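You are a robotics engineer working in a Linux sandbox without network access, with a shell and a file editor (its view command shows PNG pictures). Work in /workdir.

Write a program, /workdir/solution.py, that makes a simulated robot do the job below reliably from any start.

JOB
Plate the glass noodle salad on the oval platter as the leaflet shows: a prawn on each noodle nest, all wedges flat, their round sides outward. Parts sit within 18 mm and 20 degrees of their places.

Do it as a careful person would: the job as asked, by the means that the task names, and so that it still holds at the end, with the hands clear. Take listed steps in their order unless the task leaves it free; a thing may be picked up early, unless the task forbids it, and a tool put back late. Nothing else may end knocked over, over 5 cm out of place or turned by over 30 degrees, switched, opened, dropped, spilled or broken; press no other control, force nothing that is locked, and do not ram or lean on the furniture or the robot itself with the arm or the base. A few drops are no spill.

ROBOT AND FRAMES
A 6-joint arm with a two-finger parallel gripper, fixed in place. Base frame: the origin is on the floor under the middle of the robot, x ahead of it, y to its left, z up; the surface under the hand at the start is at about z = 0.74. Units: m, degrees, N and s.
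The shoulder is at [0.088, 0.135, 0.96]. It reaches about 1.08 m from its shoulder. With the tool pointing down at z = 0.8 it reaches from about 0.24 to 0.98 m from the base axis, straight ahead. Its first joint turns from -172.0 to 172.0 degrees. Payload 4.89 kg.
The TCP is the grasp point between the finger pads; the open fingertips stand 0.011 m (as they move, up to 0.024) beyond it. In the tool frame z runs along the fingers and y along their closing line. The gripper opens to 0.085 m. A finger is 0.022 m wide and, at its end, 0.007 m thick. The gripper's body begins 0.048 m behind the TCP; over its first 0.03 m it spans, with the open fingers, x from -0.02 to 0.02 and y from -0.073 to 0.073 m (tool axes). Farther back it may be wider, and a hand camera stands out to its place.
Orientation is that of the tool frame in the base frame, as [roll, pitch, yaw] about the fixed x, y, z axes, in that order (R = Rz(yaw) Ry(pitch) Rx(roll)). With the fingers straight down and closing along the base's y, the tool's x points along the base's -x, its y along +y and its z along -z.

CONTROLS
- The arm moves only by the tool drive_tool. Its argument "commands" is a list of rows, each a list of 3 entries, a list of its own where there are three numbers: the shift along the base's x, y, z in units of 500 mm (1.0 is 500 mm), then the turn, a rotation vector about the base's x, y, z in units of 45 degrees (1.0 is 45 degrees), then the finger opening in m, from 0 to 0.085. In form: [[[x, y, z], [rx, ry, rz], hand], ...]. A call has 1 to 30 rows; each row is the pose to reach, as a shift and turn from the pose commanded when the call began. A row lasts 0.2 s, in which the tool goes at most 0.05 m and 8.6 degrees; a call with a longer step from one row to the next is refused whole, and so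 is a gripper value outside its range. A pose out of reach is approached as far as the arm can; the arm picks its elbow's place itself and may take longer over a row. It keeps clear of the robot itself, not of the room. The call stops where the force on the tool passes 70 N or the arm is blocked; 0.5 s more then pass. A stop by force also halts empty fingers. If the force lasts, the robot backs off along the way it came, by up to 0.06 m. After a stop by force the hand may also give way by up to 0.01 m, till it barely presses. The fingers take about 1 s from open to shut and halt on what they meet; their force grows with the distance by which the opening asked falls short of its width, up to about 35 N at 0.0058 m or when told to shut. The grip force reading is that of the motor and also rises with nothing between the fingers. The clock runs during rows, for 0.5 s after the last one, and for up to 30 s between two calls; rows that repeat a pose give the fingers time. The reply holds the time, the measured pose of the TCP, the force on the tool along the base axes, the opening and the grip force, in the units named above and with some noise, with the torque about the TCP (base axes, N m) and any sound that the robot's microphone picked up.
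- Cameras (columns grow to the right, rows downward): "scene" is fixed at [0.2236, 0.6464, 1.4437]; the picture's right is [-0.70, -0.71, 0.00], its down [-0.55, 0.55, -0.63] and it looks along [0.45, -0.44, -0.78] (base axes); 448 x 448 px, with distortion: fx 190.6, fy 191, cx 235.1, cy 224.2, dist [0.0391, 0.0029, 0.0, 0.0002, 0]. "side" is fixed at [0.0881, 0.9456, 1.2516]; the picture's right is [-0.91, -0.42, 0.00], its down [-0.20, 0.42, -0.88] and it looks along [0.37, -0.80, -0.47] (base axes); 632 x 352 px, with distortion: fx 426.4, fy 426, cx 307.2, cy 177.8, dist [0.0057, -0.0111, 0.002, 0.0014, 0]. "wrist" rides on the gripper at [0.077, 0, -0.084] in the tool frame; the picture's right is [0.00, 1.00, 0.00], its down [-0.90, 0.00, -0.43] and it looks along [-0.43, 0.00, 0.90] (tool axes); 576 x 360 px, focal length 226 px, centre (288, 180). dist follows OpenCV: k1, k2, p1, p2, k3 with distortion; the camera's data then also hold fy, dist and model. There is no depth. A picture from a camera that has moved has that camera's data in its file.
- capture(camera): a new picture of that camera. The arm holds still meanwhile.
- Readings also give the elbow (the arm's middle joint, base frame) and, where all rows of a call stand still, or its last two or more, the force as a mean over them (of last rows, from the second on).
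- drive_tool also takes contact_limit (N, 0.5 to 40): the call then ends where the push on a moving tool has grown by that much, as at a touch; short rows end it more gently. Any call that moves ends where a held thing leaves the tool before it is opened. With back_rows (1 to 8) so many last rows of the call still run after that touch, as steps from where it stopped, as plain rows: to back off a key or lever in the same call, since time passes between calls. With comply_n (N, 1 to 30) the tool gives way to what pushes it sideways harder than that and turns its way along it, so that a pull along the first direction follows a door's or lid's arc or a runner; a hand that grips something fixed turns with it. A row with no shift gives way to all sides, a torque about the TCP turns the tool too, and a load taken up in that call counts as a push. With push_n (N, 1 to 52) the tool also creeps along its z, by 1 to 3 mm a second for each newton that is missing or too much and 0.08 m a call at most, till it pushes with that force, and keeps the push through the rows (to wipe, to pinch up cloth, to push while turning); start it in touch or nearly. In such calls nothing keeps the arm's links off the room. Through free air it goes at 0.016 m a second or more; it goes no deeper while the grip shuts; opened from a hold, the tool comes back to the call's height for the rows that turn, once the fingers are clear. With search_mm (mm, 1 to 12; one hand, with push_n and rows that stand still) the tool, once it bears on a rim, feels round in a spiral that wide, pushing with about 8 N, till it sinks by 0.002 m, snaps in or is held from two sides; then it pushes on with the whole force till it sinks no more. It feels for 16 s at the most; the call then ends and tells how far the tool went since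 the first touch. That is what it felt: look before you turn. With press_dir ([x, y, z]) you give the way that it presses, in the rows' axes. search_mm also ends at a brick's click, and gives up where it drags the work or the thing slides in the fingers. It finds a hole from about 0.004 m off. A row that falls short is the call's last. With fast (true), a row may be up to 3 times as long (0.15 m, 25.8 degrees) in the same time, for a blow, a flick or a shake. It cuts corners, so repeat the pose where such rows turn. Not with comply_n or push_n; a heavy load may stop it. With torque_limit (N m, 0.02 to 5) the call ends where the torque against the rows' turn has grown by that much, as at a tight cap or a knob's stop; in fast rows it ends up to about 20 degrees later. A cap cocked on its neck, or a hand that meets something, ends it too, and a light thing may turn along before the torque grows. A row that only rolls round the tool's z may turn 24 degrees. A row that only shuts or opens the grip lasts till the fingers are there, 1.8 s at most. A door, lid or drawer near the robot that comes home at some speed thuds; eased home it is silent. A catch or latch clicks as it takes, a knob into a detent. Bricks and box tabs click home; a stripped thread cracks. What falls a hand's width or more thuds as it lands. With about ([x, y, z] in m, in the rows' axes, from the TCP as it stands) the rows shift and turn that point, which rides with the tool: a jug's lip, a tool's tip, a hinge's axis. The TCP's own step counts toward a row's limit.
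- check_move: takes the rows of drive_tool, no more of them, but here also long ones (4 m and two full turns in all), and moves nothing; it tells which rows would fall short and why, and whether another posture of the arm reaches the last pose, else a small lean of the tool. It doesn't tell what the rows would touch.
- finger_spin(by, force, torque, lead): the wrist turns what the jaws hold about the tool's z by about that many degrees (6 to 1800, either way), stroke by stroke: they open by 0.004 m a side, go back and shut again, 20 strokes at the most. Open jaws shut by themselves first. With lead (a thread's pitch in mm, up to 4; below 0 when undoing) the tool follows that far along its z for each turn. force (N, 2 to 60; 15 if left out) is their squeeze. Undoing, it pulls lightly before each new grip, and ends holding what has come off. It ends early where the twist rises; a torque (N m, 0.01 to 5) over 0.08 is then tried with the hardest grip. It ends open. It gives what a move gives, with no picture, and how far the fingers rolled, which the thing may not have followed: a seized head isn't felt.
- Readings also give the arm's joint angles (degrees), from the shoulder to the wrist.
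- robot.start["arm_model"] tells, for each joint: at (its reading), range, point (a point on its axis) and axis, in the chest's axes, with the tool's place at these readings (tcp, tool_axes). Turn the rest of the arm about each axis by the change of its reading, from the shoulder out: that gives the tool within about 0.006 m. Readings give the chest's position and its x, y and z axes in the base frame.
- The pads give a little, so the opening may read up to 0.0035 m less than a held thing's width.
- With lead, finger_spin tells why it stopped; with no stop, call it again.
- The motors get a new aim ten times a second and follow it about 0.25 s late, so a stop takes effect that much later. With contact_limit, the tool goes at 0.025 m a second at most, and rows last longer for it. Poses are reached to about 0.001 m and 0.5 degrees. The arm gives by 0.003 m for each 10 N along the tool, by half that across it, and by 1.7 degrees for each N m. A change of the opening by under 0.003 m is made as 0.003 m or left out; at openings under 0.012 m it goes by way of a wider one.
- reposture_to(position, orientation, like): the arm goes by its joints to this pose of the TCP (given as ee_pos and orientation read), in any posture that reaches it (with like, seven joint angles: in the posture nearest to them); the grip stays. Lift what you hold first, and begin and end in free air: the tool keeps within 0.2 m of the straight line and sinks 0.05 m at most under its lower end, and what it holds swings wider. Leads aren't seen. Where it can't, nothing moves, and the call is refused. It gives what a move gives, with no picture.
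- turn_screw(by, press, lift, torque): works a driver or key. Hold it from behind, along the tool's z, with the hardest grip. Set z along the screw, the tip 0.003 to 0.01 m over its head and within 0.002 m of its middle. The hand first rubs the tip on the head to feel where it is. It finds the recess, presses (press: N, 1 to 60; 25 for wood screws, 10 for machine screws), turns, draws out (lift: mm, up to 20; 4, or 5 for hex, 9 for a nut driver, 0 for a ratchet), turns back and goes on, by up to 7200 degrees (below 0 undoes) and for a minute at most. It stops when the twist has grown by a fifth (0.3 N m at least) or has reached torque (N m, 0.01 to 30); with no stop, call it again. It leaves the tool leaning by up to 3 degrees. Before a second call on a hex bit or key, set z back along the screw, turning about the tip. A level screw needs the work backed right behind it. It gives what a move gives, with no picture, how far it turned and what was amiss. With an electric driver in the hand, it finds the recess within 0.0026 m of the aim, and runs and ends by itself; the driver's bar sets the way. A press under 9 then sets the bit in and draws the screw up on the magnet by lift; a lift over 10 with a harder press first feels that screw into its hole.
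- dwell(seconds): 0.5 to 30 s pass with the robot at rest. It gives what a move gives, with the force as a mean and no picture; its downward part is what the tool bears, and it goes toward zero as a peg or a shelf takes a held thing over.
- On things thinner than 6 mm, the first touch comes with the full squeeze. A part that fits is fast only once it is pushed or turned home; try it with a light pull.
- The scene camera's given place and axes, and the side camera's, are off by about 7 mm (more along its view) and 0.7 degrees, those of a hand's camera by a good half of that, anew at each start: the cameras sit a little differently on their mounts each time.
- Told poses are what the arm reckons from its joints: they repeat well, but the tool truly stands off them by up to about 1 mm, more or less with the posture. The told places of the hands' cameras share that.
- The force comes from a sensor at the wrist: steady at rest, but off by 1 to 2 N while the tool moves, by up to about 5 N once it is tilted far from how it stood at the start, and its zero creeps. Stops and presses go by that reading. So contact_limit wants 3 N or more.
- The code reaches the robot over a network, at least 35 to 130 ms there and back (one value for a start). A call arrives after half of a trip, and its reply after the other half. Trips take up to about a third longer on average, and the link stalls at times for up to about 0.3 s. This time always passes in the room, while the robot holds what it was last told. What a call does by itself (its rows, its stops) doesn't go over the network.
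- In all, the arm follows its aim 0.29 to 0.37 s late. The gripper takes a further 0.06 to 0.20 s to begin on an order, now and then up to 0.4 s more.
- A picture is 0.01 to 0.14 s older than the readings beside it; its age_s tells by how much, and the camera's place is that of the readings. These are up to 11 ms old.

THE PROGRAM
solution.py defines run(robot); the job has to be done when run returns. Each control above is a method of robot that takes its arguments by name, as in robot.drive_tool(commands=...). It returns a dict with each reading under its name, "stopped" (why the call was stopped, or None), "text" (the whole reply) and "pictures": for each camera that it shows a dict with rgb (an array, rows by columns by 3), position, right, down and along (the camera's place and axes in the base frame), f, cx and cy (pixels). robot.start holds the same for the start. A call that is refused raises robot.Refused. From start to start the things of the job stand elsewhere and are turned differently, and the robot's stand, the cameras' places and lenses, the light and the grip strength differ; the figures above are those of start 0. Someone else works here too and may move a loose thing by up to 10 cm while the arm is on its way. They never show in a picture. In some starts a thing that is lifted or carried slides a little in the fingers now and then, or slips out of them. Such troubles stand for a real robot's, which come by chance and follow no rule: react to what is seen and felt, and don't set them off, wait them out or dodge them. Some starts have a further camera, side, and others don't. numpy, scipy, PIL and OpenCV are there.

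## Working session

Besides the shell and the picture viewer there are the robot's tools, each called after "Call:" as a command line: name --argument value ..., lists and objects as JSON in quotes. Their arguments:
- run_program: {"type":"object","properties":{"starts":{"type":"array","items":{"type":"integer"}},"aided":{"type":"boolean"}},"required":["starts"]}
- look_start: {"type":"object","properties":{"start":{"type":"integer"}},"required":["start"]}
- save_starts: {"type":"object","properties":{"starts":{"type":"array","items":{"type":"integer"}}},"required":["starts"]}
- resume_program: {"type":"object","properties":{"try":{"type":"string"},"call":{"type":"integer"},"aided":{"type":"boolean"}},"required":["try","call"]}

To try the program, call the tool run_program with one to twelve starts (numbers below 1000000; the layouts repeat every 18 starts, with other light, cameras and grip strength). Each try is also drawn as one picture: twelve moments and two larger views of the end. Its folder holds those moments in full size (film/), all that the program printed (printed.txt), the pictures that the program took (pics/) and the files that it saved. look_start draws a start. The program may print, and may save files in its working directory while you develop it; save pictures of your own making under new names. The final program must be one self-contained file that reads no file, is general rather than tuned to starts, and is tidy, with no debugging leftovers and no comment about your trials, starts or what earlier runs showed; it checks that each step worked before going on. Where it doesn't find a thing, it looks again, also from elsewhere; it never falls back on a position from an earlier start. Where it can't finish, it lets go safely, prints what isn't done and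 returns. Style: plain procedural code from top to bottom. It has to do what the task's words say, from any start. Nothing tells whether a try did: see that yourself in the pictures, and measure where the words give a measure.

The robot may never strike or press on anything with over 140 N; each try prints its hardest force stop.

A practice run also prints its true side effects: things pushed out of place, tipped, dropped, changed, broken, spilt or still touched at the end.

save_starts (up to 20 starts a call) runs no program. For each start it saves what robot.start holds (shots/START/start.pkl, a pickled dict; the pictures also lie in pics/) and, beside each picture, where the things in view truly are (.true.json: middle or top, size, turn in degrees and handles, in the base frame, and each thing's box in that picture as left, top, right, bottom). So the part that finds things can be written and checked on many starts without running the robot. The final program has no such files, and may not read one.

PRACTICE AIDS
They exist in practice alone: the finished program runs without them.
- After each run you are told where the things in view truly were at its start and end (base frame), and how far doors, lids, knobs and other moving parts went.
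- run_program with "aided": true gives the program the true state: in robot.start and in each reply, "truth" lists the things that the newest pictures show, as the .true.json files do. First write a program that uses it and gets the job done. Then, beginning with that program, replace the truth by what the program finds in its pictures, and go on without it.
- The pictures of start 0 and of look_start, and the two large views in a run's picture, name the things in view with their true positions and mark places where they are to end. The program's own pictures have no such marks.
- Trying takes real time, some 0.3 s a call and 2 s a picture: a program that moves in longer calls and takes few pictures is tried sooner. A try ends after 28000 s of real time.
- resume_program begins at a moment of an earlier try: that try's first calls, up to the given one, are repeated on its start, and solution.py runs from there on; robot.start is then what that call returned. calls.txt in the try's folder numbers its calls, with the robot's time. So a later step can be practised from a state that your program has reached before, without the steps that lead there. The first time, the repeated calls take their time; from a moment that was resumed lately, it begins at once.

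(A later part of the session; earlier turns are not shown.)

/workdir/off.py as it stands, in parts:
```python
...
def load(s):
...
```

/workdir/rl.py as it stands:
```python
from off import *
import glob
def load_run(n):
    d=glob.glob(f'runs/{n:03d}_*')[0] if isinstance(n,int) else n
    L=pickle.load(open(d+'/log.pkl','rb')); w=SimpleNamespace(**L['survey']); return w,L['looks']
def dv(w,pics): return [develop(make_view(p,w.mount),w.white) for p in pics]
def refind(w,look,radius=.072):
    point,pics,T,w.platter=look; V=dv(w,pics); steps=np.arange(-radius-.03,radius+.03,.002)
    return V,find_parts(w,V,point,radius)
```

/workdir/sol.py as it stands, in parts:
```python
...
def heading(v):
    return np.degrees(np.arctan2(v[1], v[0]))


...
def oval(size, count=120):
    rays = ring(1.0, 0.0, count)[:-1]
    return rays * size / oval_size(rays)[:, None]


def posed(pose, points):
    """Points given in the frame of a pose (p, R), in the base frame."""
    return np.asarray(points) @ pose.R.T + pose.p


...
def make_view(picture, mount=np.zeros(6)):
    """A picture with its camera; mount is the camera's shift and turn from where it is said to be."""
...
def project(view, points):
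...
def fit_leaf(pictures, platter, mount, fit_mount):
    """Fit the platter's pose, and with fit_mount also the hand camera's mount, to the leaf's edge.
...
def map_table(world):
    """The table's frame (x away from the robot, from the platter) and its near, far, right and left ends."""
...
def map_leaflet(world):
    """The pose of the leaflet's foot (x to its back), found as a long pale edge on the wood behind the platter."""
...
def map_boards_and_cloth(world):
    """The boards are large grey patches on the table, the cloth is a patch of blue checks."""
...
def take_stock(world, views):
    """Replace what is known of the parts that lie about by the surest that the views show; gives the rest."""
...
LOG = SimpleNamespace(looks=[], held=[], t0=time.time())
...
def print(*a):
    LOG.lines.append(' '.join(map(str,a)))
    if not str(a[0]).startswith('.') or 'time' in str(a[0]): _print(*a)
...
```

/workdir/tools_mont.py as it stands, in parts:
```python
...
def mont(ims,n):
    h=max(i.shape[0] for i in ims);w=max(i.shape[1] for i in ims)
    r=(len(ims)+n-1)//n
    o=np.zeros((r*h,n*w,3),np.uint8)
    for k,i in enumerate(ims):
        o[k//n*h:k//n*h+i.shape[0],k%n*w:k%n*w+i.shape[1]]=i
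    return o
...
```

View /workdir/pics/a.png

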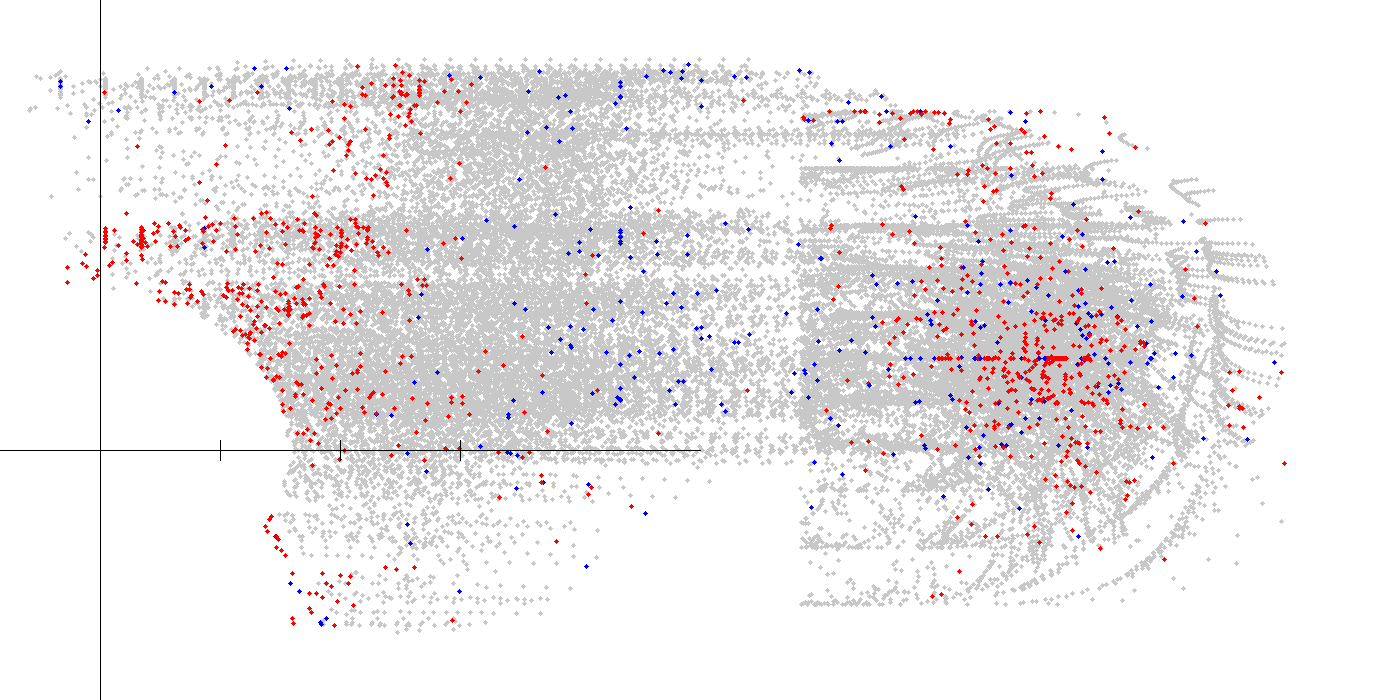

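```bash
cd /workdir && export OMP_NUM_THREADS=1 OPENBLAS_NUM_THREADS=1; grep -c "short None" runs/01[4-9]*/trace.txt runs/020*/trace.txt | grep -v ":0"; grep -h "short None" runs/01[4-9]*/trace.txt runs/020*/trace.txt | cut -c1-190 | head -30; python3 - <<'EOF'
import pickle, numpy as np
F=pickle.load(open('data/bodyF.pkl','rb'))
B=[f for f,why,ok in F if ok and 'body' in why and f['z']<.88 and f['lean']<40]
print(len(B))
for f in sorted(B,key=lambda f:-f['span'])[:45:1]: print(' '.join(f'{k}={v:.3f}' if abs(v)<1.5 else f'{k}={v:.0f}' for k,v in f.items()))
EOF
```

```text
runs/020_start142/trace.txt:8
. short None [0.279, -0.1059, 0.8425] [-1.9, -1.4, -0.8] 0.0498 16.4 882.1 [0.0583, 0.2939, -0.0063] [-81.5, -22.5, 0.0, 153.5, 108.6, 73.9, -16.0] []
. short None [0.279, -0.106, 0.8424] [-1.7, -1.3, -0.8] 0.0498 15.9 883.1 [0.0583, 0.294, -0.0062] [-81.5, -22.5, 0.0, 153.5, 108.6, 73.9, -16.0] []
. short None [0.279, -0.106, 0.8424] [-1.8, -1.2, -0.9] 0.0498 15.4 884.1 [0.0583, 0.294, -0.0062] [-81.5, -22.5, 0.0, 153.5, 108.6, 74.0, -16.0] []
. short None [0.2788, -0.105, 0.8388] [-1.5, -1.1, -0.5] 0.0498 15.5 885.2 [0.0002, -0.001, -0.0588] [-81.5, -22.0, 0.0, 153.9, 109.5, 74.0, -16.0] []
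. short None [0.2789, -0.1051, 0.8389] [-1.5, -1.3, -0.6] 0.0498 15.7 886.2 [0.0001, -0.0009, -0.0589] [-81.5, -22.0, 0.0, 153.9, 109.5, 74.0, -16.0] []
. short None [0.2788, -0.1051, 0.8389] [-1.5, -1.0, -0.6] 0.0498 15.9 887.1 [0.0002, -0.0009, -0.0589] [-81.5, -22.0, 0.0, 153.9, 109.5, 74.0, -16.0] []
. short None [0.2789, -0.1051, 0.8389] [-1.4, -1.2, 0.0] 0.0524 0.0 889.7 [-0.0084, -0.0027, 0.0234] [-81.5, -22.0, 0.0, 153.9, 109.5, 73.9, -16.0] []
. short None [0.2788, -0.1051, 0.8389] [-1.6, -1.0, 0.0] 0.0524 0.1 890.6 [-0.0083, -0.0027, 0.0234] [-81.5, -22.0, 0.0, 153.9, 109.5, 74.0, -16.0] []
97
fx=0.238 fz=0.079 span=0.250 w2=82 w1=63 roll=21 hr=0.191 hf=0.173 wr=0.347 br=0.273 tr=0.250 z=0.784 lean=35 swing=-95
fx=0.186 fz=0.166 span=0.249 w2=90 w1=64 roll=121 hr=0.223 hf=0.160 wr=0.314 br=0.229 tr=0.270 z=0.868 lean=12 swing=60
fx=0.184 fz=0.156 span=0.241 w2=100 w1=57 roll=50 hr=0.190 hf=0.146 wr=0.313 br=0.228 tr=0.270 z=0.867 lean=12 swing=77
fx=0.166 fz=0.163 span=0.232 w2=99 w1=87 roll=94 hr=0.109 hf=0.147 wr=0.282 br=0.213 tr=0.150 z=0.869 lean=35 swing=-2
fx=0.174 fz=0.152 span=0.231 w2=93 w1=84 roll=90 hr=0.130 hf=0.156 wr=0.289 br=0.220 tr=0.170 z=0.856 lean=35 swing=-2
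fx=0.164 fz=0.162 span=0.231 w2=90 w1=65 roll=-65 hr=0.173 hf=0.136 wr=0.294 br=0.212 tr=0.250 z=0.865 lean=12 swing=43
fx=0.169 fz=0.150 span=0.226 w2=81 w1=58 roll=145 hr=0.232 hf=0.174 wr=0.300 br=0.216 tr=0.290 z=0.859 lean=12 swing=50
fx=0.170 fz=0.147 span=0.225 w2=72 w1=65 roll=25 hr=0.195 hf=0.186 wr=0.298 br=0.216 tr=0.290 z=0.858 lean=24 swing=60
fx=0.214 fz=0.060 span=0.223 w2=99 w1=57 roll=-107 hr=0.138 hf=0.146 wr=0.326 br=0.253 tr=0.190 z=0.766 lean=35 swing=-81
fx=0.162 fz=0.152 span=0.222 w2=98 w1=85 roll=-62 hr=0.106 hf=0.120 wr=0.279 br=0.210 tr=0.150 z=0.857 lean=35 swing=-23
fx=0.175 fz=0.137 span=0.222 w2=102 w1=45 roll=-13 hr=0.188 hf=0.130 wr=0.306 br=0.220 tr=0.290 z=0.861 lean=12 swing=78
fx=0.155 fz=0.157 span=0.221 w2=87 w1=76 roll=43 hr=0.139 hf=0.164 wr=0.281 br=0.205 tr=0.210 z=0.855 lean=24 swing=42
fx=0.164 fz=0.146 span=0.220 w2=90 w1=84 roll=90 hr=0.131 hf=0.159 wr=0.280 br=0.212 tr=0.170 z=0.851 lean=35 swing=-11
fx=0.157 fz=0.149 span=0.216 w2=90 w1=50 roll=81 hr=0.194 hf=0.159 wr=0.290 br=0.207 tr=0.290 z=0.867 lean=0.000 swing=54
fx=0.169 fz=0.134 span=0.216 w2=112 w1=56 roll=-0.303 hr=0.147 hf=0.127 wr=0.299 br=0.216 tr=0.230 z=0.855 lean=24 swing=75
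fx=0.150 fz=0.155 span=0.216 w2=86 w1=64 roll=-47 hr=0.153 hf=0.144 wr=0.282 br=0.201 tr=0.250 z=0.859 lean=12 swing=40
fx=0.146 fz=0.159 span=0.216 w2=74 w1=86 roll=-123 hr=0.140 hf=0.185 wr=0.267 br=0.198 tr=0.230 z=0.869 lean=35 swing=-60
fx=0.193 fz=0.095 span=0.215 w2=101 w1=66 roll=-63 hr=0.138 hf=0.113 wr=0.307 br=0.235 tr=0.170 z=0.802 lean=35 swing=-77
fx=0.157 fz=0.147 span=0.215 w2=90 w1=50 roll=-44 hr=0.185 hf=0.136 wr=0.290 br=0.207 tr=0.290 z=0.865 lean=0.000 swing=49
fx=0.158 fz=0.144 span=0.213 w2=105 w1=68 roll=-20 hr=0.122 hf=0.117 wr=0.286 br=0.207 tr=0.190 z=0.850 lean=24 swing=44
fx=0.204 fz=0.060 span=0.213 w2=77 w1=55 roll=108 hr=0.205 hf=0.181 wr=0.318 br=0.244 tr=0.250 z=0.768 lean=35 swing=-84
fx=0.157 fz=0.143 span=0.212 w2=90 w1=48 roll=46 hr=0.193 hf=0.160 wr=0.290 br=0.207 tr=0.290 z=0.861 lean=0.000 swing=68
fx=0.132 fz=0.165 span=0.212 w2=88 w1=81 roll=2 hr=0.136 hf=0.163 wr=0.261 br=0.188 tr=0.190 z=0.863 lean=24 swing=-63
fx=0.157 fz=0.139 span=0.210 w2=90 w1=47 roll=-22 hr=0.184 hf=0.145 wr=0.290 br=0.207 tr=0.290 z=0.857 lean=0.000 swing=73
fx=0.157 fz=0.138 span=0.209 w2=90 w1=47 roll=62 hr=0.195 hf=0.162 wr=0.290 br=0.207 tr=0.290 z=0.856 lean=0.000 swing=75
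fx=0.157 fz=0.135 span=0.207 w2=90 w1=46 roll=-1.139 hr=0.190 hf=0.160 wr=0.290 br=0.207 tr=0.290 z=0.853 lean=0.000 swing=56
fx=0.157 fz=0.135 span=0.207 w2=90 w1=46 roll=-22 hr=0.184 hf=0.145 wr=0.290 br=0.207 tr=0.290 z=0.853 lean=0.000 swing=76
fx=0.157 fz=0.135 span=0.207 w2=90 w1=46 roll=80 hr=0.193 hf=0.159 wr=0.290 br=0.207 tr=0.290 z=0.853 lean=0.000 swing=73
fx=0.157 fz=0.135 span=0.207 w2=90 w1=46 roll=-33 hr=0.184 hf=0.138 wr=0.290 br=0.207 tr=0.290 z=0.853 lean=0.000 swing=69
fx=0.157 fz=0.135 span=0.207 w2=90 w1=46 roll=-23 hr=0.184 hf=0.144 wr=0.290 br=0.207 tr=0.290 z=0.852 lean=0.000 swing=62
fx=0.194 fz=0.072 span=0.207 w2=103 w1=59 roll=-35 hr=0.124 hf=0.111 wr=0.308 br=0.236 tr=0.170 z=0.779 lean=35 swing=4
fx=0.131 fz=0.160 span=0.206 w2=81 w1=90 roll=-165 hr=0.111 hf=0.176 wr=0.252 br=0.187 tr=0.190 z=0.866 lean=35 swing=-118
fx=0.124 fz=0.161 span=0.203 w2=87 w1=81 roll=-116 hr=0.116 hf=0.167 wr=0.254 br=0.183 tr=0.190 z=0.860 lean=24 swing=-36
fx=0.134 fz=0.149 span=0.201 w2=90 w1=53 roll=21 hr=0.189 hf=0.161 wr=0.270 br=0.190 tr=0.270 z=0.867 lean=0.000 swing=37
fx=0.115 fz=0.163 span=0.199 w2=101 w1=81 roll=-1.235 hr=0.097 hf=0.144 wr=0.248 br=0.177 tr=0.150 z=0.864 lean=24 swing=-71
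fx=0.106 fz=0.166 span=0.197 w2=79 w1=84 roll=44 hr=0.120 hf=0.175 wr=0.240 br=0.171 tr=0.210 z=0.868 lean=24 swing=-78
fx=0.124 fz=0.154 span=0.197 w2=82 w1=78 roll=-33 hr=0.115 hf=0.155 wr=0.254 br=0.182 tr=0.210 z=0.854 lean=24 swing=-6
fx=0.118 fz=0.156 span=0.196 w2=86 w1=81 roll=-34 hr=0.101 hf=0.147 wr=0.249 br=0.179 tr=0.190 z=0.855 lean=24 swing=-101
fx=0.180 fz=0.077 span=0.196 w2=78 w1=60 roll=115 hr=0.183 hf=0.178 wr=0.296 br=0.225 tr=0.230 z=0.784 lean=35 swing=-67
fx=0.185 fz=0.061 span=0.194 w2=78 w1=56 roll=-74 hr=0.148 hf=0.163 wr=0.300 br=0.228 tr=0.230 z=0.768 lean=35 swing=-105
fx=0.116 fz=0.156 span=0.194 w2=81 w1=80 roll=55 hr=0.123 hf=0.175 wr=0.248 br=0.177 tr=0.210 z=0.857 lean=24 swing=21
fx=0.111 fz=0.160 span=0.194 w2=85 w1=83 roll=19 hr=0.113 hf=0.169 wr=0.243 br=0.174 tr=0.190 z=0.859 lean=24 swing=-93
fx=0.106 fz=0.163 span=0.194 w2=79 w1=83 roll=-121 hr=0.121 hf=0.178 wr=0.239 br=0.171 tr=0.210 z=0.865 lean=24 swing=-111
fx=0.107 fz=0.160 span=0.192 w2=89 w1=84 roll=37 hr=0.098 hf=0.160 wr=0.239 br=0.171 tr=0.170 z=0.858 lean=24 swing=-27
fx=0.158 fz=0.107 span=0.191 w2=87 w1=61 roll=136 hr=0.172 hf=0.164 wr=0.283 br=0.207 tr=0.210 z=0.805 lean=24 swing=-54
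```

```bash
cd /workdir && grep -h "^. table" runs/020*/trace.txt | cut -c1-170; grep -B8 -A6 "did not come up" runs/020_start128/trace.txt | cut -c1-200; grep -B3 -A5 "Looking for" runs/020_start139/trace.txt | cut -c1-220;  grep -m1 "^. stock" runs/020_start139/trace.txt | cut -c1-900; grep -B3 -A8 "left the tool" runs/019_start111/trace.txt | cut -c1-220
```

```text
. table [44.9936, -0.2772, 0.5205, -0.6307, 0.775] boards ['[0.3095, 0.2295]', '[0.2989, 0.1883]'] leaflet [0.5206, 0.6186, 0.7396]
. table [-0.1694, -0.2327, 0.5689, -0.6602, 0.7453] boards ['[0.1905, 0.309]', '[0.231, 0.305]'] leaflet [0.7196, 0.076, 0.74]
. table [0.3316, -0.2649, 0.5341, -0.6573, 0.746] boards ['[0.305, 0.2305]', '[0.309, 0.19]'] leaflet [0.7153, 0.0109, 0.7398]
. table [0.1304, -0.2353, 0.5654, -0.6557, 0.7552] boards ['[0.3085, 0.2305]', '[0.3088, 0.1907]'] leaflet [0.7813, 0.075, 0.7399]
. table [45.2659, -0.2492, 0.5506, -0.6596, 0.7493] boards ['[0.309, 0.2295]', '[0.3081, 0.1896]'] leaflet [0.4967, 0.7681, 0.7398]
. table [44.9243, -0.2291, 0.5691, -0.6647, 0.7416] boards ['[0.3085, 0.2295]', '[0.3075, 0.19]'] leaflet [0.5826, 0.69, 0.7396]
. table [-0.0783, -0.2762, 0.5283, -0.6476, 0.764] boards ['[0.188, 0.3095]', '[0.229, 0.3025]'] leaflet [0.6637, 0.1369, 0.7399]
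. table [44.9821, -0.2236, 0.5743, -0.6392, 0.7695] boards ['[0.309, 0.1895]', '[0.3069, 0.2301]'] leaflet [0.6344, 0.6478, 0.7399]
. table [0.0475, -0.1959, 0.6002, -0.6642, 0.7598] boards ['[0.308, 0.229]', '[0.307, 0.19]'] leaflet [0.6881, 0.1277, 0.7396]
. step ('nest', -0.058, 0.0, 0) 1 67.2
. look0 nest[337, -143, 761] y1 t19 s1.56
. plan nest cost 3.9 width 0.0518 entry 0.0648 snug False lean 8 rel [0.008, -0.0021, 0.0145] goal [0.5109, 0.1425, 0.7595] 
. down None [-0.2061, -0.8597, 0.3116] [0.4, -0.3, 0.1]
. grip 0.051 0.0517 [0.2]
. grip 0.0506 0.0508 [1.2]
. held nest 0.11 f0.1 []
. placed [0.2, -0.3, 0.4957] None [0.4, 0.4, 0.2] 0.0
The nest did not come up.
. look1 nest[336, -144, 762] y1 t20 s1.65
. step ('nest', -0.058, 0.0, 0) 2 133.8
. look2 nest[338, -143, 763] y0 t0 s1.66
. plan nest cost 1.7 width 0.0518 entry 0.0648 snug False lean 0 rel [-0.0, -0.0, 0.0127] goal [0.5109, 0.1425, 0.7595] 
. down None [-0.3436, 0.4828, 0.0457] [0.7, 0.1, 0.4]
. grip 0.051 0.0512 [0.1]
. placed [0.3382, 0.4157, -0.0467] None [0.3, 0.1, -0.3] 0.5
. look9 prawn[509, 116, 779] y-51 t0 s1.67 | nest[511, 174, 759] y0 t0 s1.71 | prawn[507, 59, 779] y-11 t0 s1.73 | prawn[506, 43, 753] y-17 t0F s0.80
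. step ('prawn', -0.058, 0.0, 0) 1 329.2
Looking for another prawn.
. look10 nest[510, 177, 759] y0 t0 s1.55 | prawn[508, 116, 779] y-53 t0 s1.61 | nest[506, 102, 759] y0 t0 s0.70
. stock nest[508, 57, 759] y0 t0 s1.43 | prawn[507, 59, 779] y-11 t0 s1.70 | nest[509, 116, 759] y0 t0 s1.52 | prawn[509, 116, 779] y-51 t0 s1.67 | nest[510, 177, 759] y0 t0 s1.55 | bowl[390, -349, 752] y0 t0 s1.42 | lim
. look11 nest[512, 169, 759] y0 t0 s1.22 | prawn[508, 116, 779] y-48 t0 s1.45
. look12 nest[510, 175, 759] y0 t0 s1.52 | prawn[507, 116, 779] y-49 t0 s1.51
. look13 prawn[509, 116, 779] y-46 t0 s1.51 | prawn[507, 59, 779] y-14 t0 s1.79 | nest[510, 176, 759] y0 t0 s1.69
--
. placed [-0.1833, -0.1708, 0.5] None [0.6, -0.5, -0.9] 1.2
. look35 tomato[447, 90, 752] y89 t0 s1.48 | tomato[447, 141, 752] y90 t0 s1.12 | prawn[508, 116, 779] y-45 t0 s1.69
. step ('tomato', 0.078, -0.056, 180) 1 798.5
Looking for another tomato.
. look36 prawn[458, 82, 779] y60 t0 s0.79 | tomato[448, 90, 752] y90 t0 s1.68 | prawn[507, 59, 779] y-13 t0 s1.79 | nest[510, 56, 759] y0 t0 s1.74 | nest[510, 111, 759] y0 t0 s1.17
. stock nest[508, 57, 759] y0 t0 s1.43 | prawn[507, 59, 779] y-11 t0 s1.70 | nest[509, 116, 759] y0 t0 s1.52 | nest[510, 177, 759] y0 t0 s1.55 | prawn[509, 116, 779] y-46 t0 s1.51 | prawn[508, 176, 779] y-89 t0 s1.71 | o
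. look37 tomato[450, 195, 752] y90 t0 s1.47 | prawn[507, 176, 779] y-87 t0 s1.68 | tomato[446, 142, 752] y90 t0 s1.26 | onion[562, 195, 752] y-90 t0 s1.02 | prawn[508, 116, 779] y-52 t0 s1.43
. look38 onion[562, 196, 754] y-91 t5 s1.80 | prawn[507, 176, 779] y-87 t0 s1.65 | lime[482, 208, 755] y179 t90 s0.76 | onion[567, 144, 752] y-90 t0 s1.43 | prawn[507, 116, 779] y-48 t0 s1.48
. look39 tomato[448, 91, 752] y90 t0 s1.42 | tomato[447, 142, 752] y88 t0 s1.15 | tomato[505, 104, 768] y-13 t61 s0.73 | prawn[509, 116, 779] y-48 t0 s1.45 | prawn[507, 59, 779] y-14 t0 s1.71 | nest[508, 174, 759] y0 t0 
. stock tomato[320, 288, 746] y-63 t0 s1.44 | nest[543, -246, 763] y0 t0 s1.36 | bowl[388, -355, 752] y0 t0 s1.22 | nest[454, -123, 763] y0 t0 s1.22 | lime[706, -264, 746] y136 t0 s1.18 | nest[602, -350, 753] y0 t0 s1.13 | tomato[397, 397, 756] y-98 t0 s0.96 | onion[299, 506, 756] y85 t0 s0.94 | tomato[479, 381, 756] y-73 t0 s0.94 | lime[462, -286, 756] y-108 t0 s0.92 | prawn[501, -358, 746] y-58 t0 s0.84 | tomato[331, 168, 746] y-42 t0 s0.81 | prawn[434, -209, 757] y-90 t0 s0.77 | onion[259, 384, 746] y-2 t0 s0.75
. grip 0.0512 0.0515 [0.2]
. grip 0.0508 0.052 [0.7]
. grip 0.0504 0.0512 [1.3]
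. short stopped in row 1: the held thing left the tool; the commanded pose is now the measured one [0.3901, -0.1793, 0.7841] [-0.1, -0.4, -0.5] 0.0512 1.1 122.7 [0.0001, -0.0001, 0.0474] [-49.2, 10.6, 0.0, 143.1, 153.6, 
. held nest None f1.5 true [0.1, 0.2, -0.7] y-90 t0
. held nest None f1.5 true [0.6, -0.2, -0.2] y-91 t0
. platter [-0.0686, -0.3556, 0.0] 0.0993 85
. placed [0.3969, -0.5465, -0.1] None [0.3, -0.4, -0.4] 2.1
. look1 nest[407, 42, 759] y0 t0 s1.81 err[2, 0, 0],0,t0
. step ('nest', 0.0, 0.0, 0) 1 137.5
. look2 nest[557, -184, 763] y0 t0 s1.63 err[0, 0, 0],-0,t0 | prawn[485, -259, 757] y-90 t0 s1.43 err[0, 1, 0],-0,t0
The nest is not where it seemed to be.
```

```bash
cd /workdir && grep -H "^. calibrated\|^. touch" runs/020*/trace.txt runs/019*/trace.txt | cut -c6-200 | sed 's/stopped in row.*//' | grep calib; grep "^. touch" runs/020_start139/trace.txt; grep "^. look" runs/020_start139/trace.txt | awk '{print $1,$2,$3,$4,$5,$6,$7,$8}' | head -50 | paste - - | cut -c1-200;  grep "^. platter" runs/020_start139/trace.txt | head -20
```

```text
020_start127/trace.txt:. calibrated [0.3615, 0.5067, 0.7456] 136.8482 [2.7155, 1.539, -3.4738, -0.9514, -1.059, 0.3181] 775
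020_start128/trace.txt:. calibrated [0.5151, 0.0846, 0.746] 94.2114 [4.9319, -6.8408, -4.9218, -10.7219, -9.3306, -4.6688] 849
020_start131/trace.txt:. calibrated [0.5494, 0.032, 0.7458] 92.1897 [-0.5863, -2.7071, -5.9771, -3.5989, 0.7173, 0.0855] 843
020_start133/trace.txt:. calibrated [0.5691, 0.1275, 0.7459] 86.3007 [0.7832, 2.5178, 3.6724, 2.6771, -5.4381, -0.2012] 858
020_start136/trace.txt:. calibrated [0.3567, 0.612, 0.7458] 130.4169 [-0.5563, -3.033, -4.4445, -2.7238, 7.2817, 3.1316] 906
020_start137/trace.txt:. calibrated [0.4083, 0.5307, 0.7456] 136.7268 [0.2519, -1.9774, -1.2703, -0.8518, 2.7572, 1.9295] 894
020_start139/trace.txt:. calibrated [0.5081, 0.1166, 0.7459] 90.4147 [5.5115, -1.2354, 3.1583, -1.6633, 4.2962, -6.9099] 800
020_start140/trace.txt:. calibrated [0.4957, 0.4383, 0.7459] 135.1542 [-1.0984, 0.2297, 1.0275, 0.4766, -5.1643, 0.1541] 808
020_start142/trace.txt:. calibrated [0.432, 0.1366, 0.7456] 149.228 [3.3768, -1.9679, -8.6247, -5.9299, -0.3234, 0.4416] 908
019_start108/trace.txt:. calibrated [0.5229, 0.1355, 0.7456] 89.7053 [-0.0138, 1.1956, 4.4082, 0.8297, -4.4962, -1.9016] 868
019_start111/trace.txt:. calibrated [0.4605, 0.0263, 0.7461] 163.5225 [1.1943, 1.3662, -4.816, -5.3799, 4.7556, -1.0947] 828
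019_start112/trace.txt:. calibrated [0.4121, 0.4535, 0.7463] 138.0363 [0.155, 5.016, 4.4997, -6.6449, 3.7218, -0.0613] 874
019_start114/trace.txt:. calibrated [0.4973, 0.1049, 0.7458] 5.7999 [-2.8708, 2.192, -0.9377, 2.2889, 1.3765, 4.7732] 830
019_start116/trace.txt:. calibrated [0.5449, 0.116, 0.7455] 88.8424 [-2.3255, -2.4756, -0.7601, -7.246, 1.3016, 0.2491] 854
019_start117/trace.txt:. calibrated [0.3745, 0.3889, 0.7466] 135.4862 [-2.9423, -1.9717, 1.4186, 0.408, 0.5564, 1.6604] 859
019_start120/trace.txt:. calibrated [0.3531, 0.4485, 0.7455] 137.1435 [4.2666, -0.5741, 0.4952, 5.9102, 1.9919, -4.466] 843
019_start123/trace.txt:. calibrated [0.5932, 0.072, 0.7461] 4.6619 [-0.3275, 1.1309, -2.0243, 0.8874, -2.7459, 2.7854] 869
019_start125/trace.txt:. calibrated [0.366, 0.4788, 0.7461] 35.4144 [3.9972, -0.761, 1.4328, -1.564, 4.3401, 1.5706] 812
. touch [0.5081, 0.117, 0.77] [0.0, -0.2, -0.1] stopped in row 15: the force on the tool changed by as much as was asked; the commanded pose now lies on the row's line, as far along as the tool got
. look0 nest[455, -125, 763] y0 t0 s1.67	. look1 nest[510, 174, 759] y0 t0 s1.43
. look2 nest[545, -245, 763] y0 t0 s1.65	. look3 nest[510, 117, 759] y0 t0 s1.47
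. look4 nest[605, -350, 753] y0 t0 s1.51	. look5 nest[508, 57, 759] y0 t0 s1.43
. look6 prawn[434, -210, 757] y-89 t0 s1.64	. look7 prawn[507, 59, 779] y-11 t0 s1.70
. look8 prawn[503, -359, 747] y-56 t0 s1.35	. look9 prawn[509, 116, 779] y-51 t0 s1.67
. look10 nest[510, 177, 759] y0 t0 s1.55	. look11 nest[512, 169, 759] y0 t0 s1.22
. look12 nest[510, 175, 759] y0 t0 s1.52	. look13 prawn[509, 116, 779] y-46 t0 s1.51
. look14 prawn[511, 116, 753] y25 t0 s0.79	. look15 prawn[508, 59, 779] y-9 t0 s1.62
. look16 prawn[508, 59, 779] y-11 t0 s1.65	. look17 bowl[392, -349, 752] y0 t0 s1.88
. look18      	. look19 prawn[264, -8, 747] y148 t0 s1.55
. look20 prawn[264, -8, 747] y148 t0 s1.23	. look21 prawn[508, 176, 779] y-89 t0 s1.71
. look22 onion[477, 470, 756] y-107 t0 s1.48	. look23 onion[563, 196, 752] y-89 t0 s1.38
. look24 onion[401, 470, 756] y-90 t0 s1.58	. look25 onion[568, 144, 752] y-90 t0 s1.37
. look26 onion[258, 385, 746] y-1 t0 s1.42	. look27 onion[568, 90, 752] y-91 t0 s1.31
. look28 onion[297, 507, 756] y86 t0 s1.61	. look29 onion[563, 38, 752] y-92 t0 s1.14
. look30 tomato[319, 285, 746] y-64 t0 s1.63	. look31 tomato[450, 195, 752] y89 t0 s1.64
. look32 tomato[477, 379, 756] y-74 t0 s1.89	. look33 tomato[447, 141, 752] y90 t0 s1.42
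. look34 tomato[395, 394, 756] y-99 t0 s1.64	. look35 tomato[447, 90, 752] y89 t0 s1.48
. look36 prawn[458, 82, 779] y60 t0 s0.79	. look37 tomato[450, 195, 752] y90 t0 s1.47
. look38 onion[562, 196, 754] y-91 t5 s1.80	. look39 tomato[448, 91, 752] y90 t0 s1.42
. look40 onion[567, 90, 752] y-90 t0 s1.37	. look41 prawn[508, 59, 779] y-8 t0 s1.63
. look42 onion[563, 39, 752] y-91 t0 s1.55	. look43 bowl[392, -350, 752] y0 t0 s1.88
. look44      	. look45 tomato[328, 163, 751] y-37 t10 s1.39
. look46 tomato[328, 167, 746] y-42 t0 s1.46	. look47 tomato[328, 167, 746] y-41 t0 s1.62
. look48 tomato[451, 39, 752] y90 t0 s1.49	. look49 lime[464, -285, 756] y-108 t0 s1.64
. platter [-0.8517, -0.8839, 0.0] 0.0121 81
. platter [-0.0782, -0.3054, 0.0] 0.1192 73
. platter [0.9081, -0.265, 0.0] 0.3916 58
. platter [0.36, 0.1515, 0.0] 0.1188 82
. platter [-0.1533, 0.0646, 0.0] 0.2093 85
. platter [0.522, 0.064, 0.0] 0.121 82
. platter [-0.1415, 0.9295, 0.0] 0.246 54
. platter [0.3181, 0.7281, 0.0] 0.182 56
. platter [0.5729, 0.1191, 0.0] 0.066 58
. platter [0.8315, 0.7267, 0.0] 0.098 62
. platter [-0.2528, -0.8516, 0.0] 0.2206 48
. platter [-0.411, -0.5938, 0.0] 0.0747 69
. platter [1.0874, -1.5034, 0.0] 0.1987 61
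. platter [2.276, -1.0033, 0.0] 0.2951 64
. platter [1.2223, 0.0955, 0.0] 0.015 65
. platter [1.5304, -0.5479, 0.0] 0.044 34
. platter [-1.7207, -0.2045, 0.0] 0.0886 71
```

```bash
cd /workdir && export OMP_NUM_THREADS=1 OPENBLAS_NUM_THREADS=1; python3 - <<'EOF'
from rl import *
w,L=load_run('runs/020_start139')
ims=[p['rgb'][...,::-1].copy() for p in w.pictures]
for p,im in zip(w.pictures,ims):
    v=make_view(p,w.mount)
    for q in project(v,posed(w.platter,oval(1.0,40))): cv2.circle(im,tuple(np.round(q).astype(int)),1,(255,0,255),-1)
    cv2.putText(im,str(p.get('age_s')),(5,20),0,.6,(255,255,0))
print(len(ims),[p.get('age_s') for p in w.pictures], w.pictures[0]['f'])
cv2.imwrite('pics/a.png',mont([ims[k] for k in (0,4,7,9,12,14)],3))
EOF
```

```text
18 [0.08, 0.067, 0.096, 0.088, 0.087, 0.085, 0.074, 0.067, 0.095, 0.094, 0.096, 0.079, 0.08, 0.066, 0.078, 0.086, 0.072, 0.091] 226.1
```

View /workdir/pics/a.png

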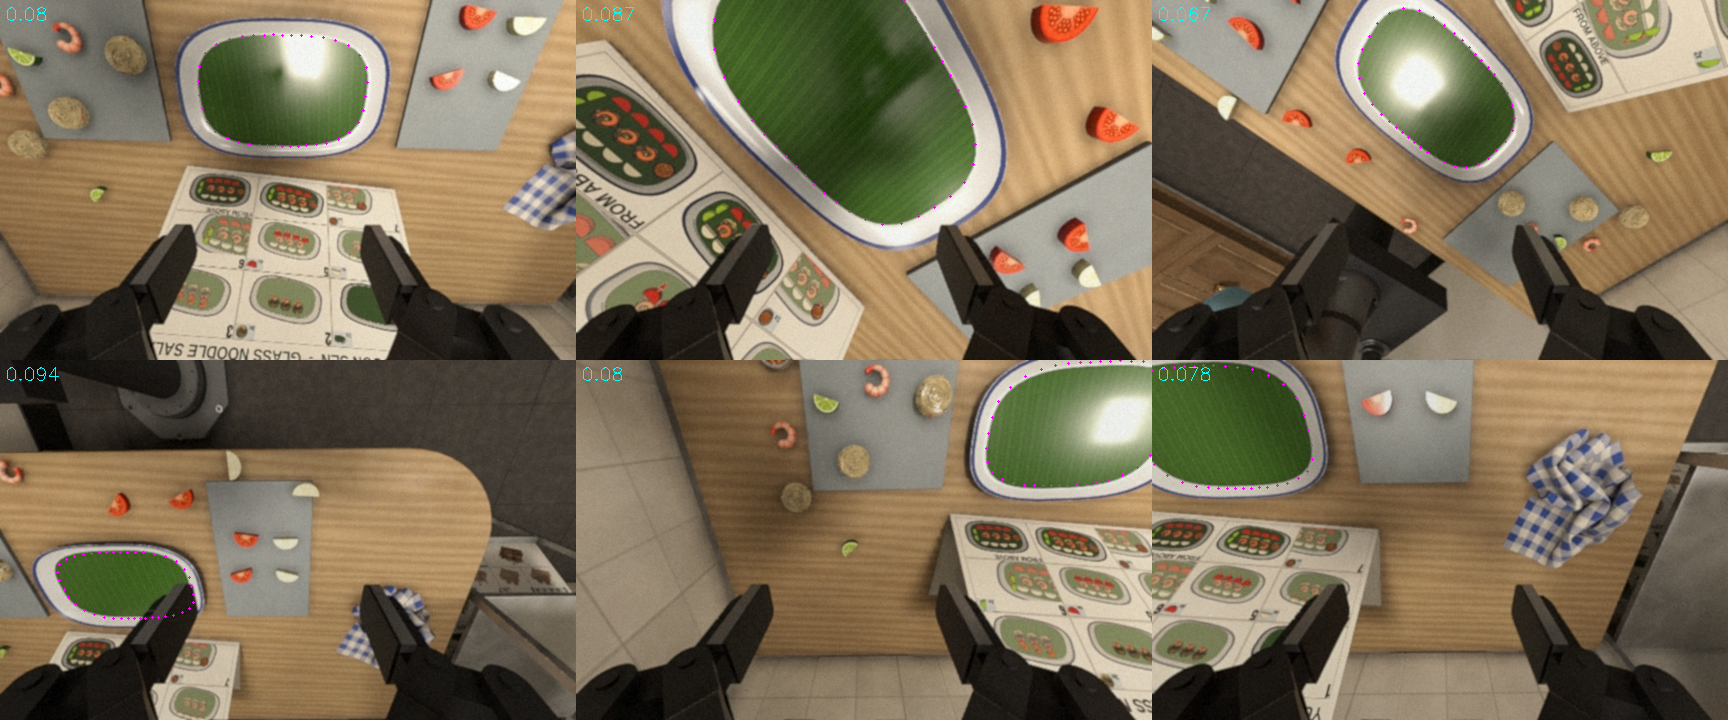

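```bash
cd /workdir && export OMP_NUM_THREADS=1 OPENBLAS_NUM_THREADS=1; python3 - <<'EOF'
from rl import *
for run in ('020_start139','020_start127','020_start142'):
    w,L=load_run('runs/'+run)
    print(run,[k for k in w.pictures[0] if k!='rgb'], w.pictures[0].get('dist'))
    out=[]
    for k,p in enumerate(w.pictures):
        new,_,n=fit_leaf([p],w.platter,w.mount,False)
        if n>25: out.append(f'{k}:{np.round((new.p-w.platter.p)[:2]*1e3,1)} n{n}')
    print('  '.join(out))
    V=dv(w,w.pictures)
    print('noise',np.round([np.median(np.abs(cv2.Laplacian(v.picture['rgb'][...,1].astype(np.float32),-1))) for v in V[:4]],1), 'age',p['age_s'])
EOF
```

```text
020_start139 ['position', 'right', 'down', 'along', 'f', 'cx', 'cy', 'age_s'] None
0:[-0.2  0.2] n89  1:[-0.4 -0.2] n79  2:[-0.2  0.2] n109  3:[ 0.3 -0.1] n79  4:[-0.  -0.2] n90  5:[0.2 0. ] n92  6:[-0.1 -0.2] n99  7:[-0.4  0.1] n80  8:[-0.6  0.5] n83  9:[-3.6 -3.6] n91  10:[ 0.3 -4.4] n120  11:[ 4.6 -6.4] n100  12:[4.4 0.6] n83  13:[-0.3  0. ] n92  14:[-4.7 -0.4] n70  15:[-4.7  2.4] n31
noise [5. 6. 5. 5.] age 0.091
020_start127 ['position', 'right', 'down', 'along', 'f', 'cx', 'cy', 'age_s'] None
0:[0.1 0. ] n87  1:[0.  0.3] n79  2:[ 0.3 -0. ] n102  3:[ 0.1 -0.1] n94  4:[-0.2  0.2] n83  5:[-0.1  0. ] n89  6:[ 0.  -0.1] n102  7:[ 0.2 -0.1] n61  8:[-0.1  0. ] n79  9:[-0.8  2.7] n120  10:[-1.   0.6] n120  11:[-1.8 -1.7] n120  12:[-0.8 -2.1] n99  13:[0.2 0.1] n90  14:[0.4 2.1] n101  15:[0.6 1.6] n76
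noise [6. 6. 6. 5.] age 0.04
020_start142 ['position', 'right', 'down', 'along', 'f', 'cx', 'cy', 'age_s'] None
0:[ 0. -0.] n105  1:[ 0.2 -0.2] n106  2:[-0.1 -0.1] n111  3:[ 0.2 -0. ] n87  4:[ 0. -0.] n120  5:[-0.2  0.2] n93  6:[-0.1  0. ] n101  7:[-0.3 -0. ] n93  8:[0.2 0. ] n92  9:[-0.4  0.3] n120  10:[-0.3 -1. ] n103  11:[ 0.2 -0.5] n85  12:[ 0.6 -0. ] n68  13:[ 0.2 -0.3] n81  14:[-0.5  0.8] n97  15:[-0.1  0.7] n31
noise [4. 4. 3. 3.] age 0.099
```

```bash
cd /workdir && export OMP_NUM_THREADS=1 OPENBLAS_NUM_THREADS=1; cat > t50.py <<'EOF'
from rl import *
for run in sys.argv[1:]:
    w,L=load_run('runs/'+run)
    t0=time.time(); pl,m,n=fit_leaf(w.pictures,w.platter,w.mount,True); t1=time.time()-t0
    print(run,'yaw %.2f -> %.2f'%(heading(w.platter.R[:,0]),heading(pl.R[:,0])),np.round((pl.p-w.platter.p)*1e3,1),np.round(w.mount*1e3,1),np.round(m*1e3,1),n,'%.1fs'%t1)
    print('   old',len(w.parts),np.round(sorted(p.sure for p in w.parts),2))
    w.platter,w.mount=pl,m; w.views=dv(w,w.pictures); w.parts=[]
    map_table(w); map_leaflet(w); map_boards_and_cloth(w); sol.LOG.world=SimpleNamespace(state={})
    take_stock(w,w.views)
    print('   new',len(w.parts),np.round(sorted(p.sure for p in w.parts),2))
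EOF
(python3 t50.py 020_start139 020_start127 > o1.txt &  python3 t50.py 020_start128 020_start137 > o2.txt; wait); cat o1.txt o2.txt
```

```text
020_start139 yaw -89.59 -> -88.85 [ 0.  -0.1  0. ] [ 5.5 -1.2  3.2 -1.7  4.3 -6.9] [ 4.5 -1.8  2.9 -0.2 -2.8  4.4] 1412 0.1s
   old 14 [0.75 0.77 0.81 0.84 0.92 0.94 0.94 0.96 1.13 1.18 1.22 1.22 1.36 1.44]
   new 17 [0.99 1.08 1.18 1.25 1.25 1.26 1.31 1.33 1.35 1.43 1.46 1.47 1.48 1.52
 1.58 1.58 1.58]
020_start127 yaw -43.15 -> -43.46 [-0.   0.1  0. ] [ 2.7  1.5 -3.5 -1.  -1.1  0.3] [ 3.2  1.4 -3.8 -0.1  1.9 -4.3] 1531 0.1s
   old 17 [0.82 0.93 1.07 1.09 1.11 1.11 1.14 1.15 1.21 1.23 1.25 1.27 1.29 1.43
 1.47 1.48 1.53]
   new 17 [0.86 1.01 1.09 1.12 1.22 1.24 1.31 1.32 1.35 1.45 1.45 1.45 1.47 1.5
 1.55 1.56 1.71]
020_start128 yaw -85.79 -> -86.00 [0.1 0.  0. ] [  4.9  -6.8  -4.9 -10.7  -9.3  -4.7] [ 5.1 -7.  -5.2 -9.9 -7.8 -8.1] 1552 0.1s
   old 17 [0.95 1.14 1.18 1.23 1.25 1.3  1.32 1.32 1.34 1.36 1.36 1.4  1.45 1.48
 1.53 1.56 1.64]
   new 17 [1.02 1.14 1.23 1.28 1.31 1.33 1.44 1.44 1.44 1.45 1.45 1.48 1.54 1.6
 1.61 1.69 1.71]
020_start137 yaw -43.27 -> -43.24 [0. 0. 0.] [ 0.3 -2.  -1.3 -0.9  2.8  1.9] [ 0.3 -2.1 -1.4 -0.5  2.8  2.4] 1686 0.1s
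   old 17 [1.23 1.26 1.36 1.38 1.4  1.43 1.53 1.53 1.54 1.56 1.57 1.61 1.65 1.66
 1.68 1.8  1.98]
   new 17 [1.22 1.25 1.36 1.37 1.41 1.43 1.53 1.53 1.54 1.56 1.56 1.63 1.65 1.66
 1.68 1.79 1.98]
```

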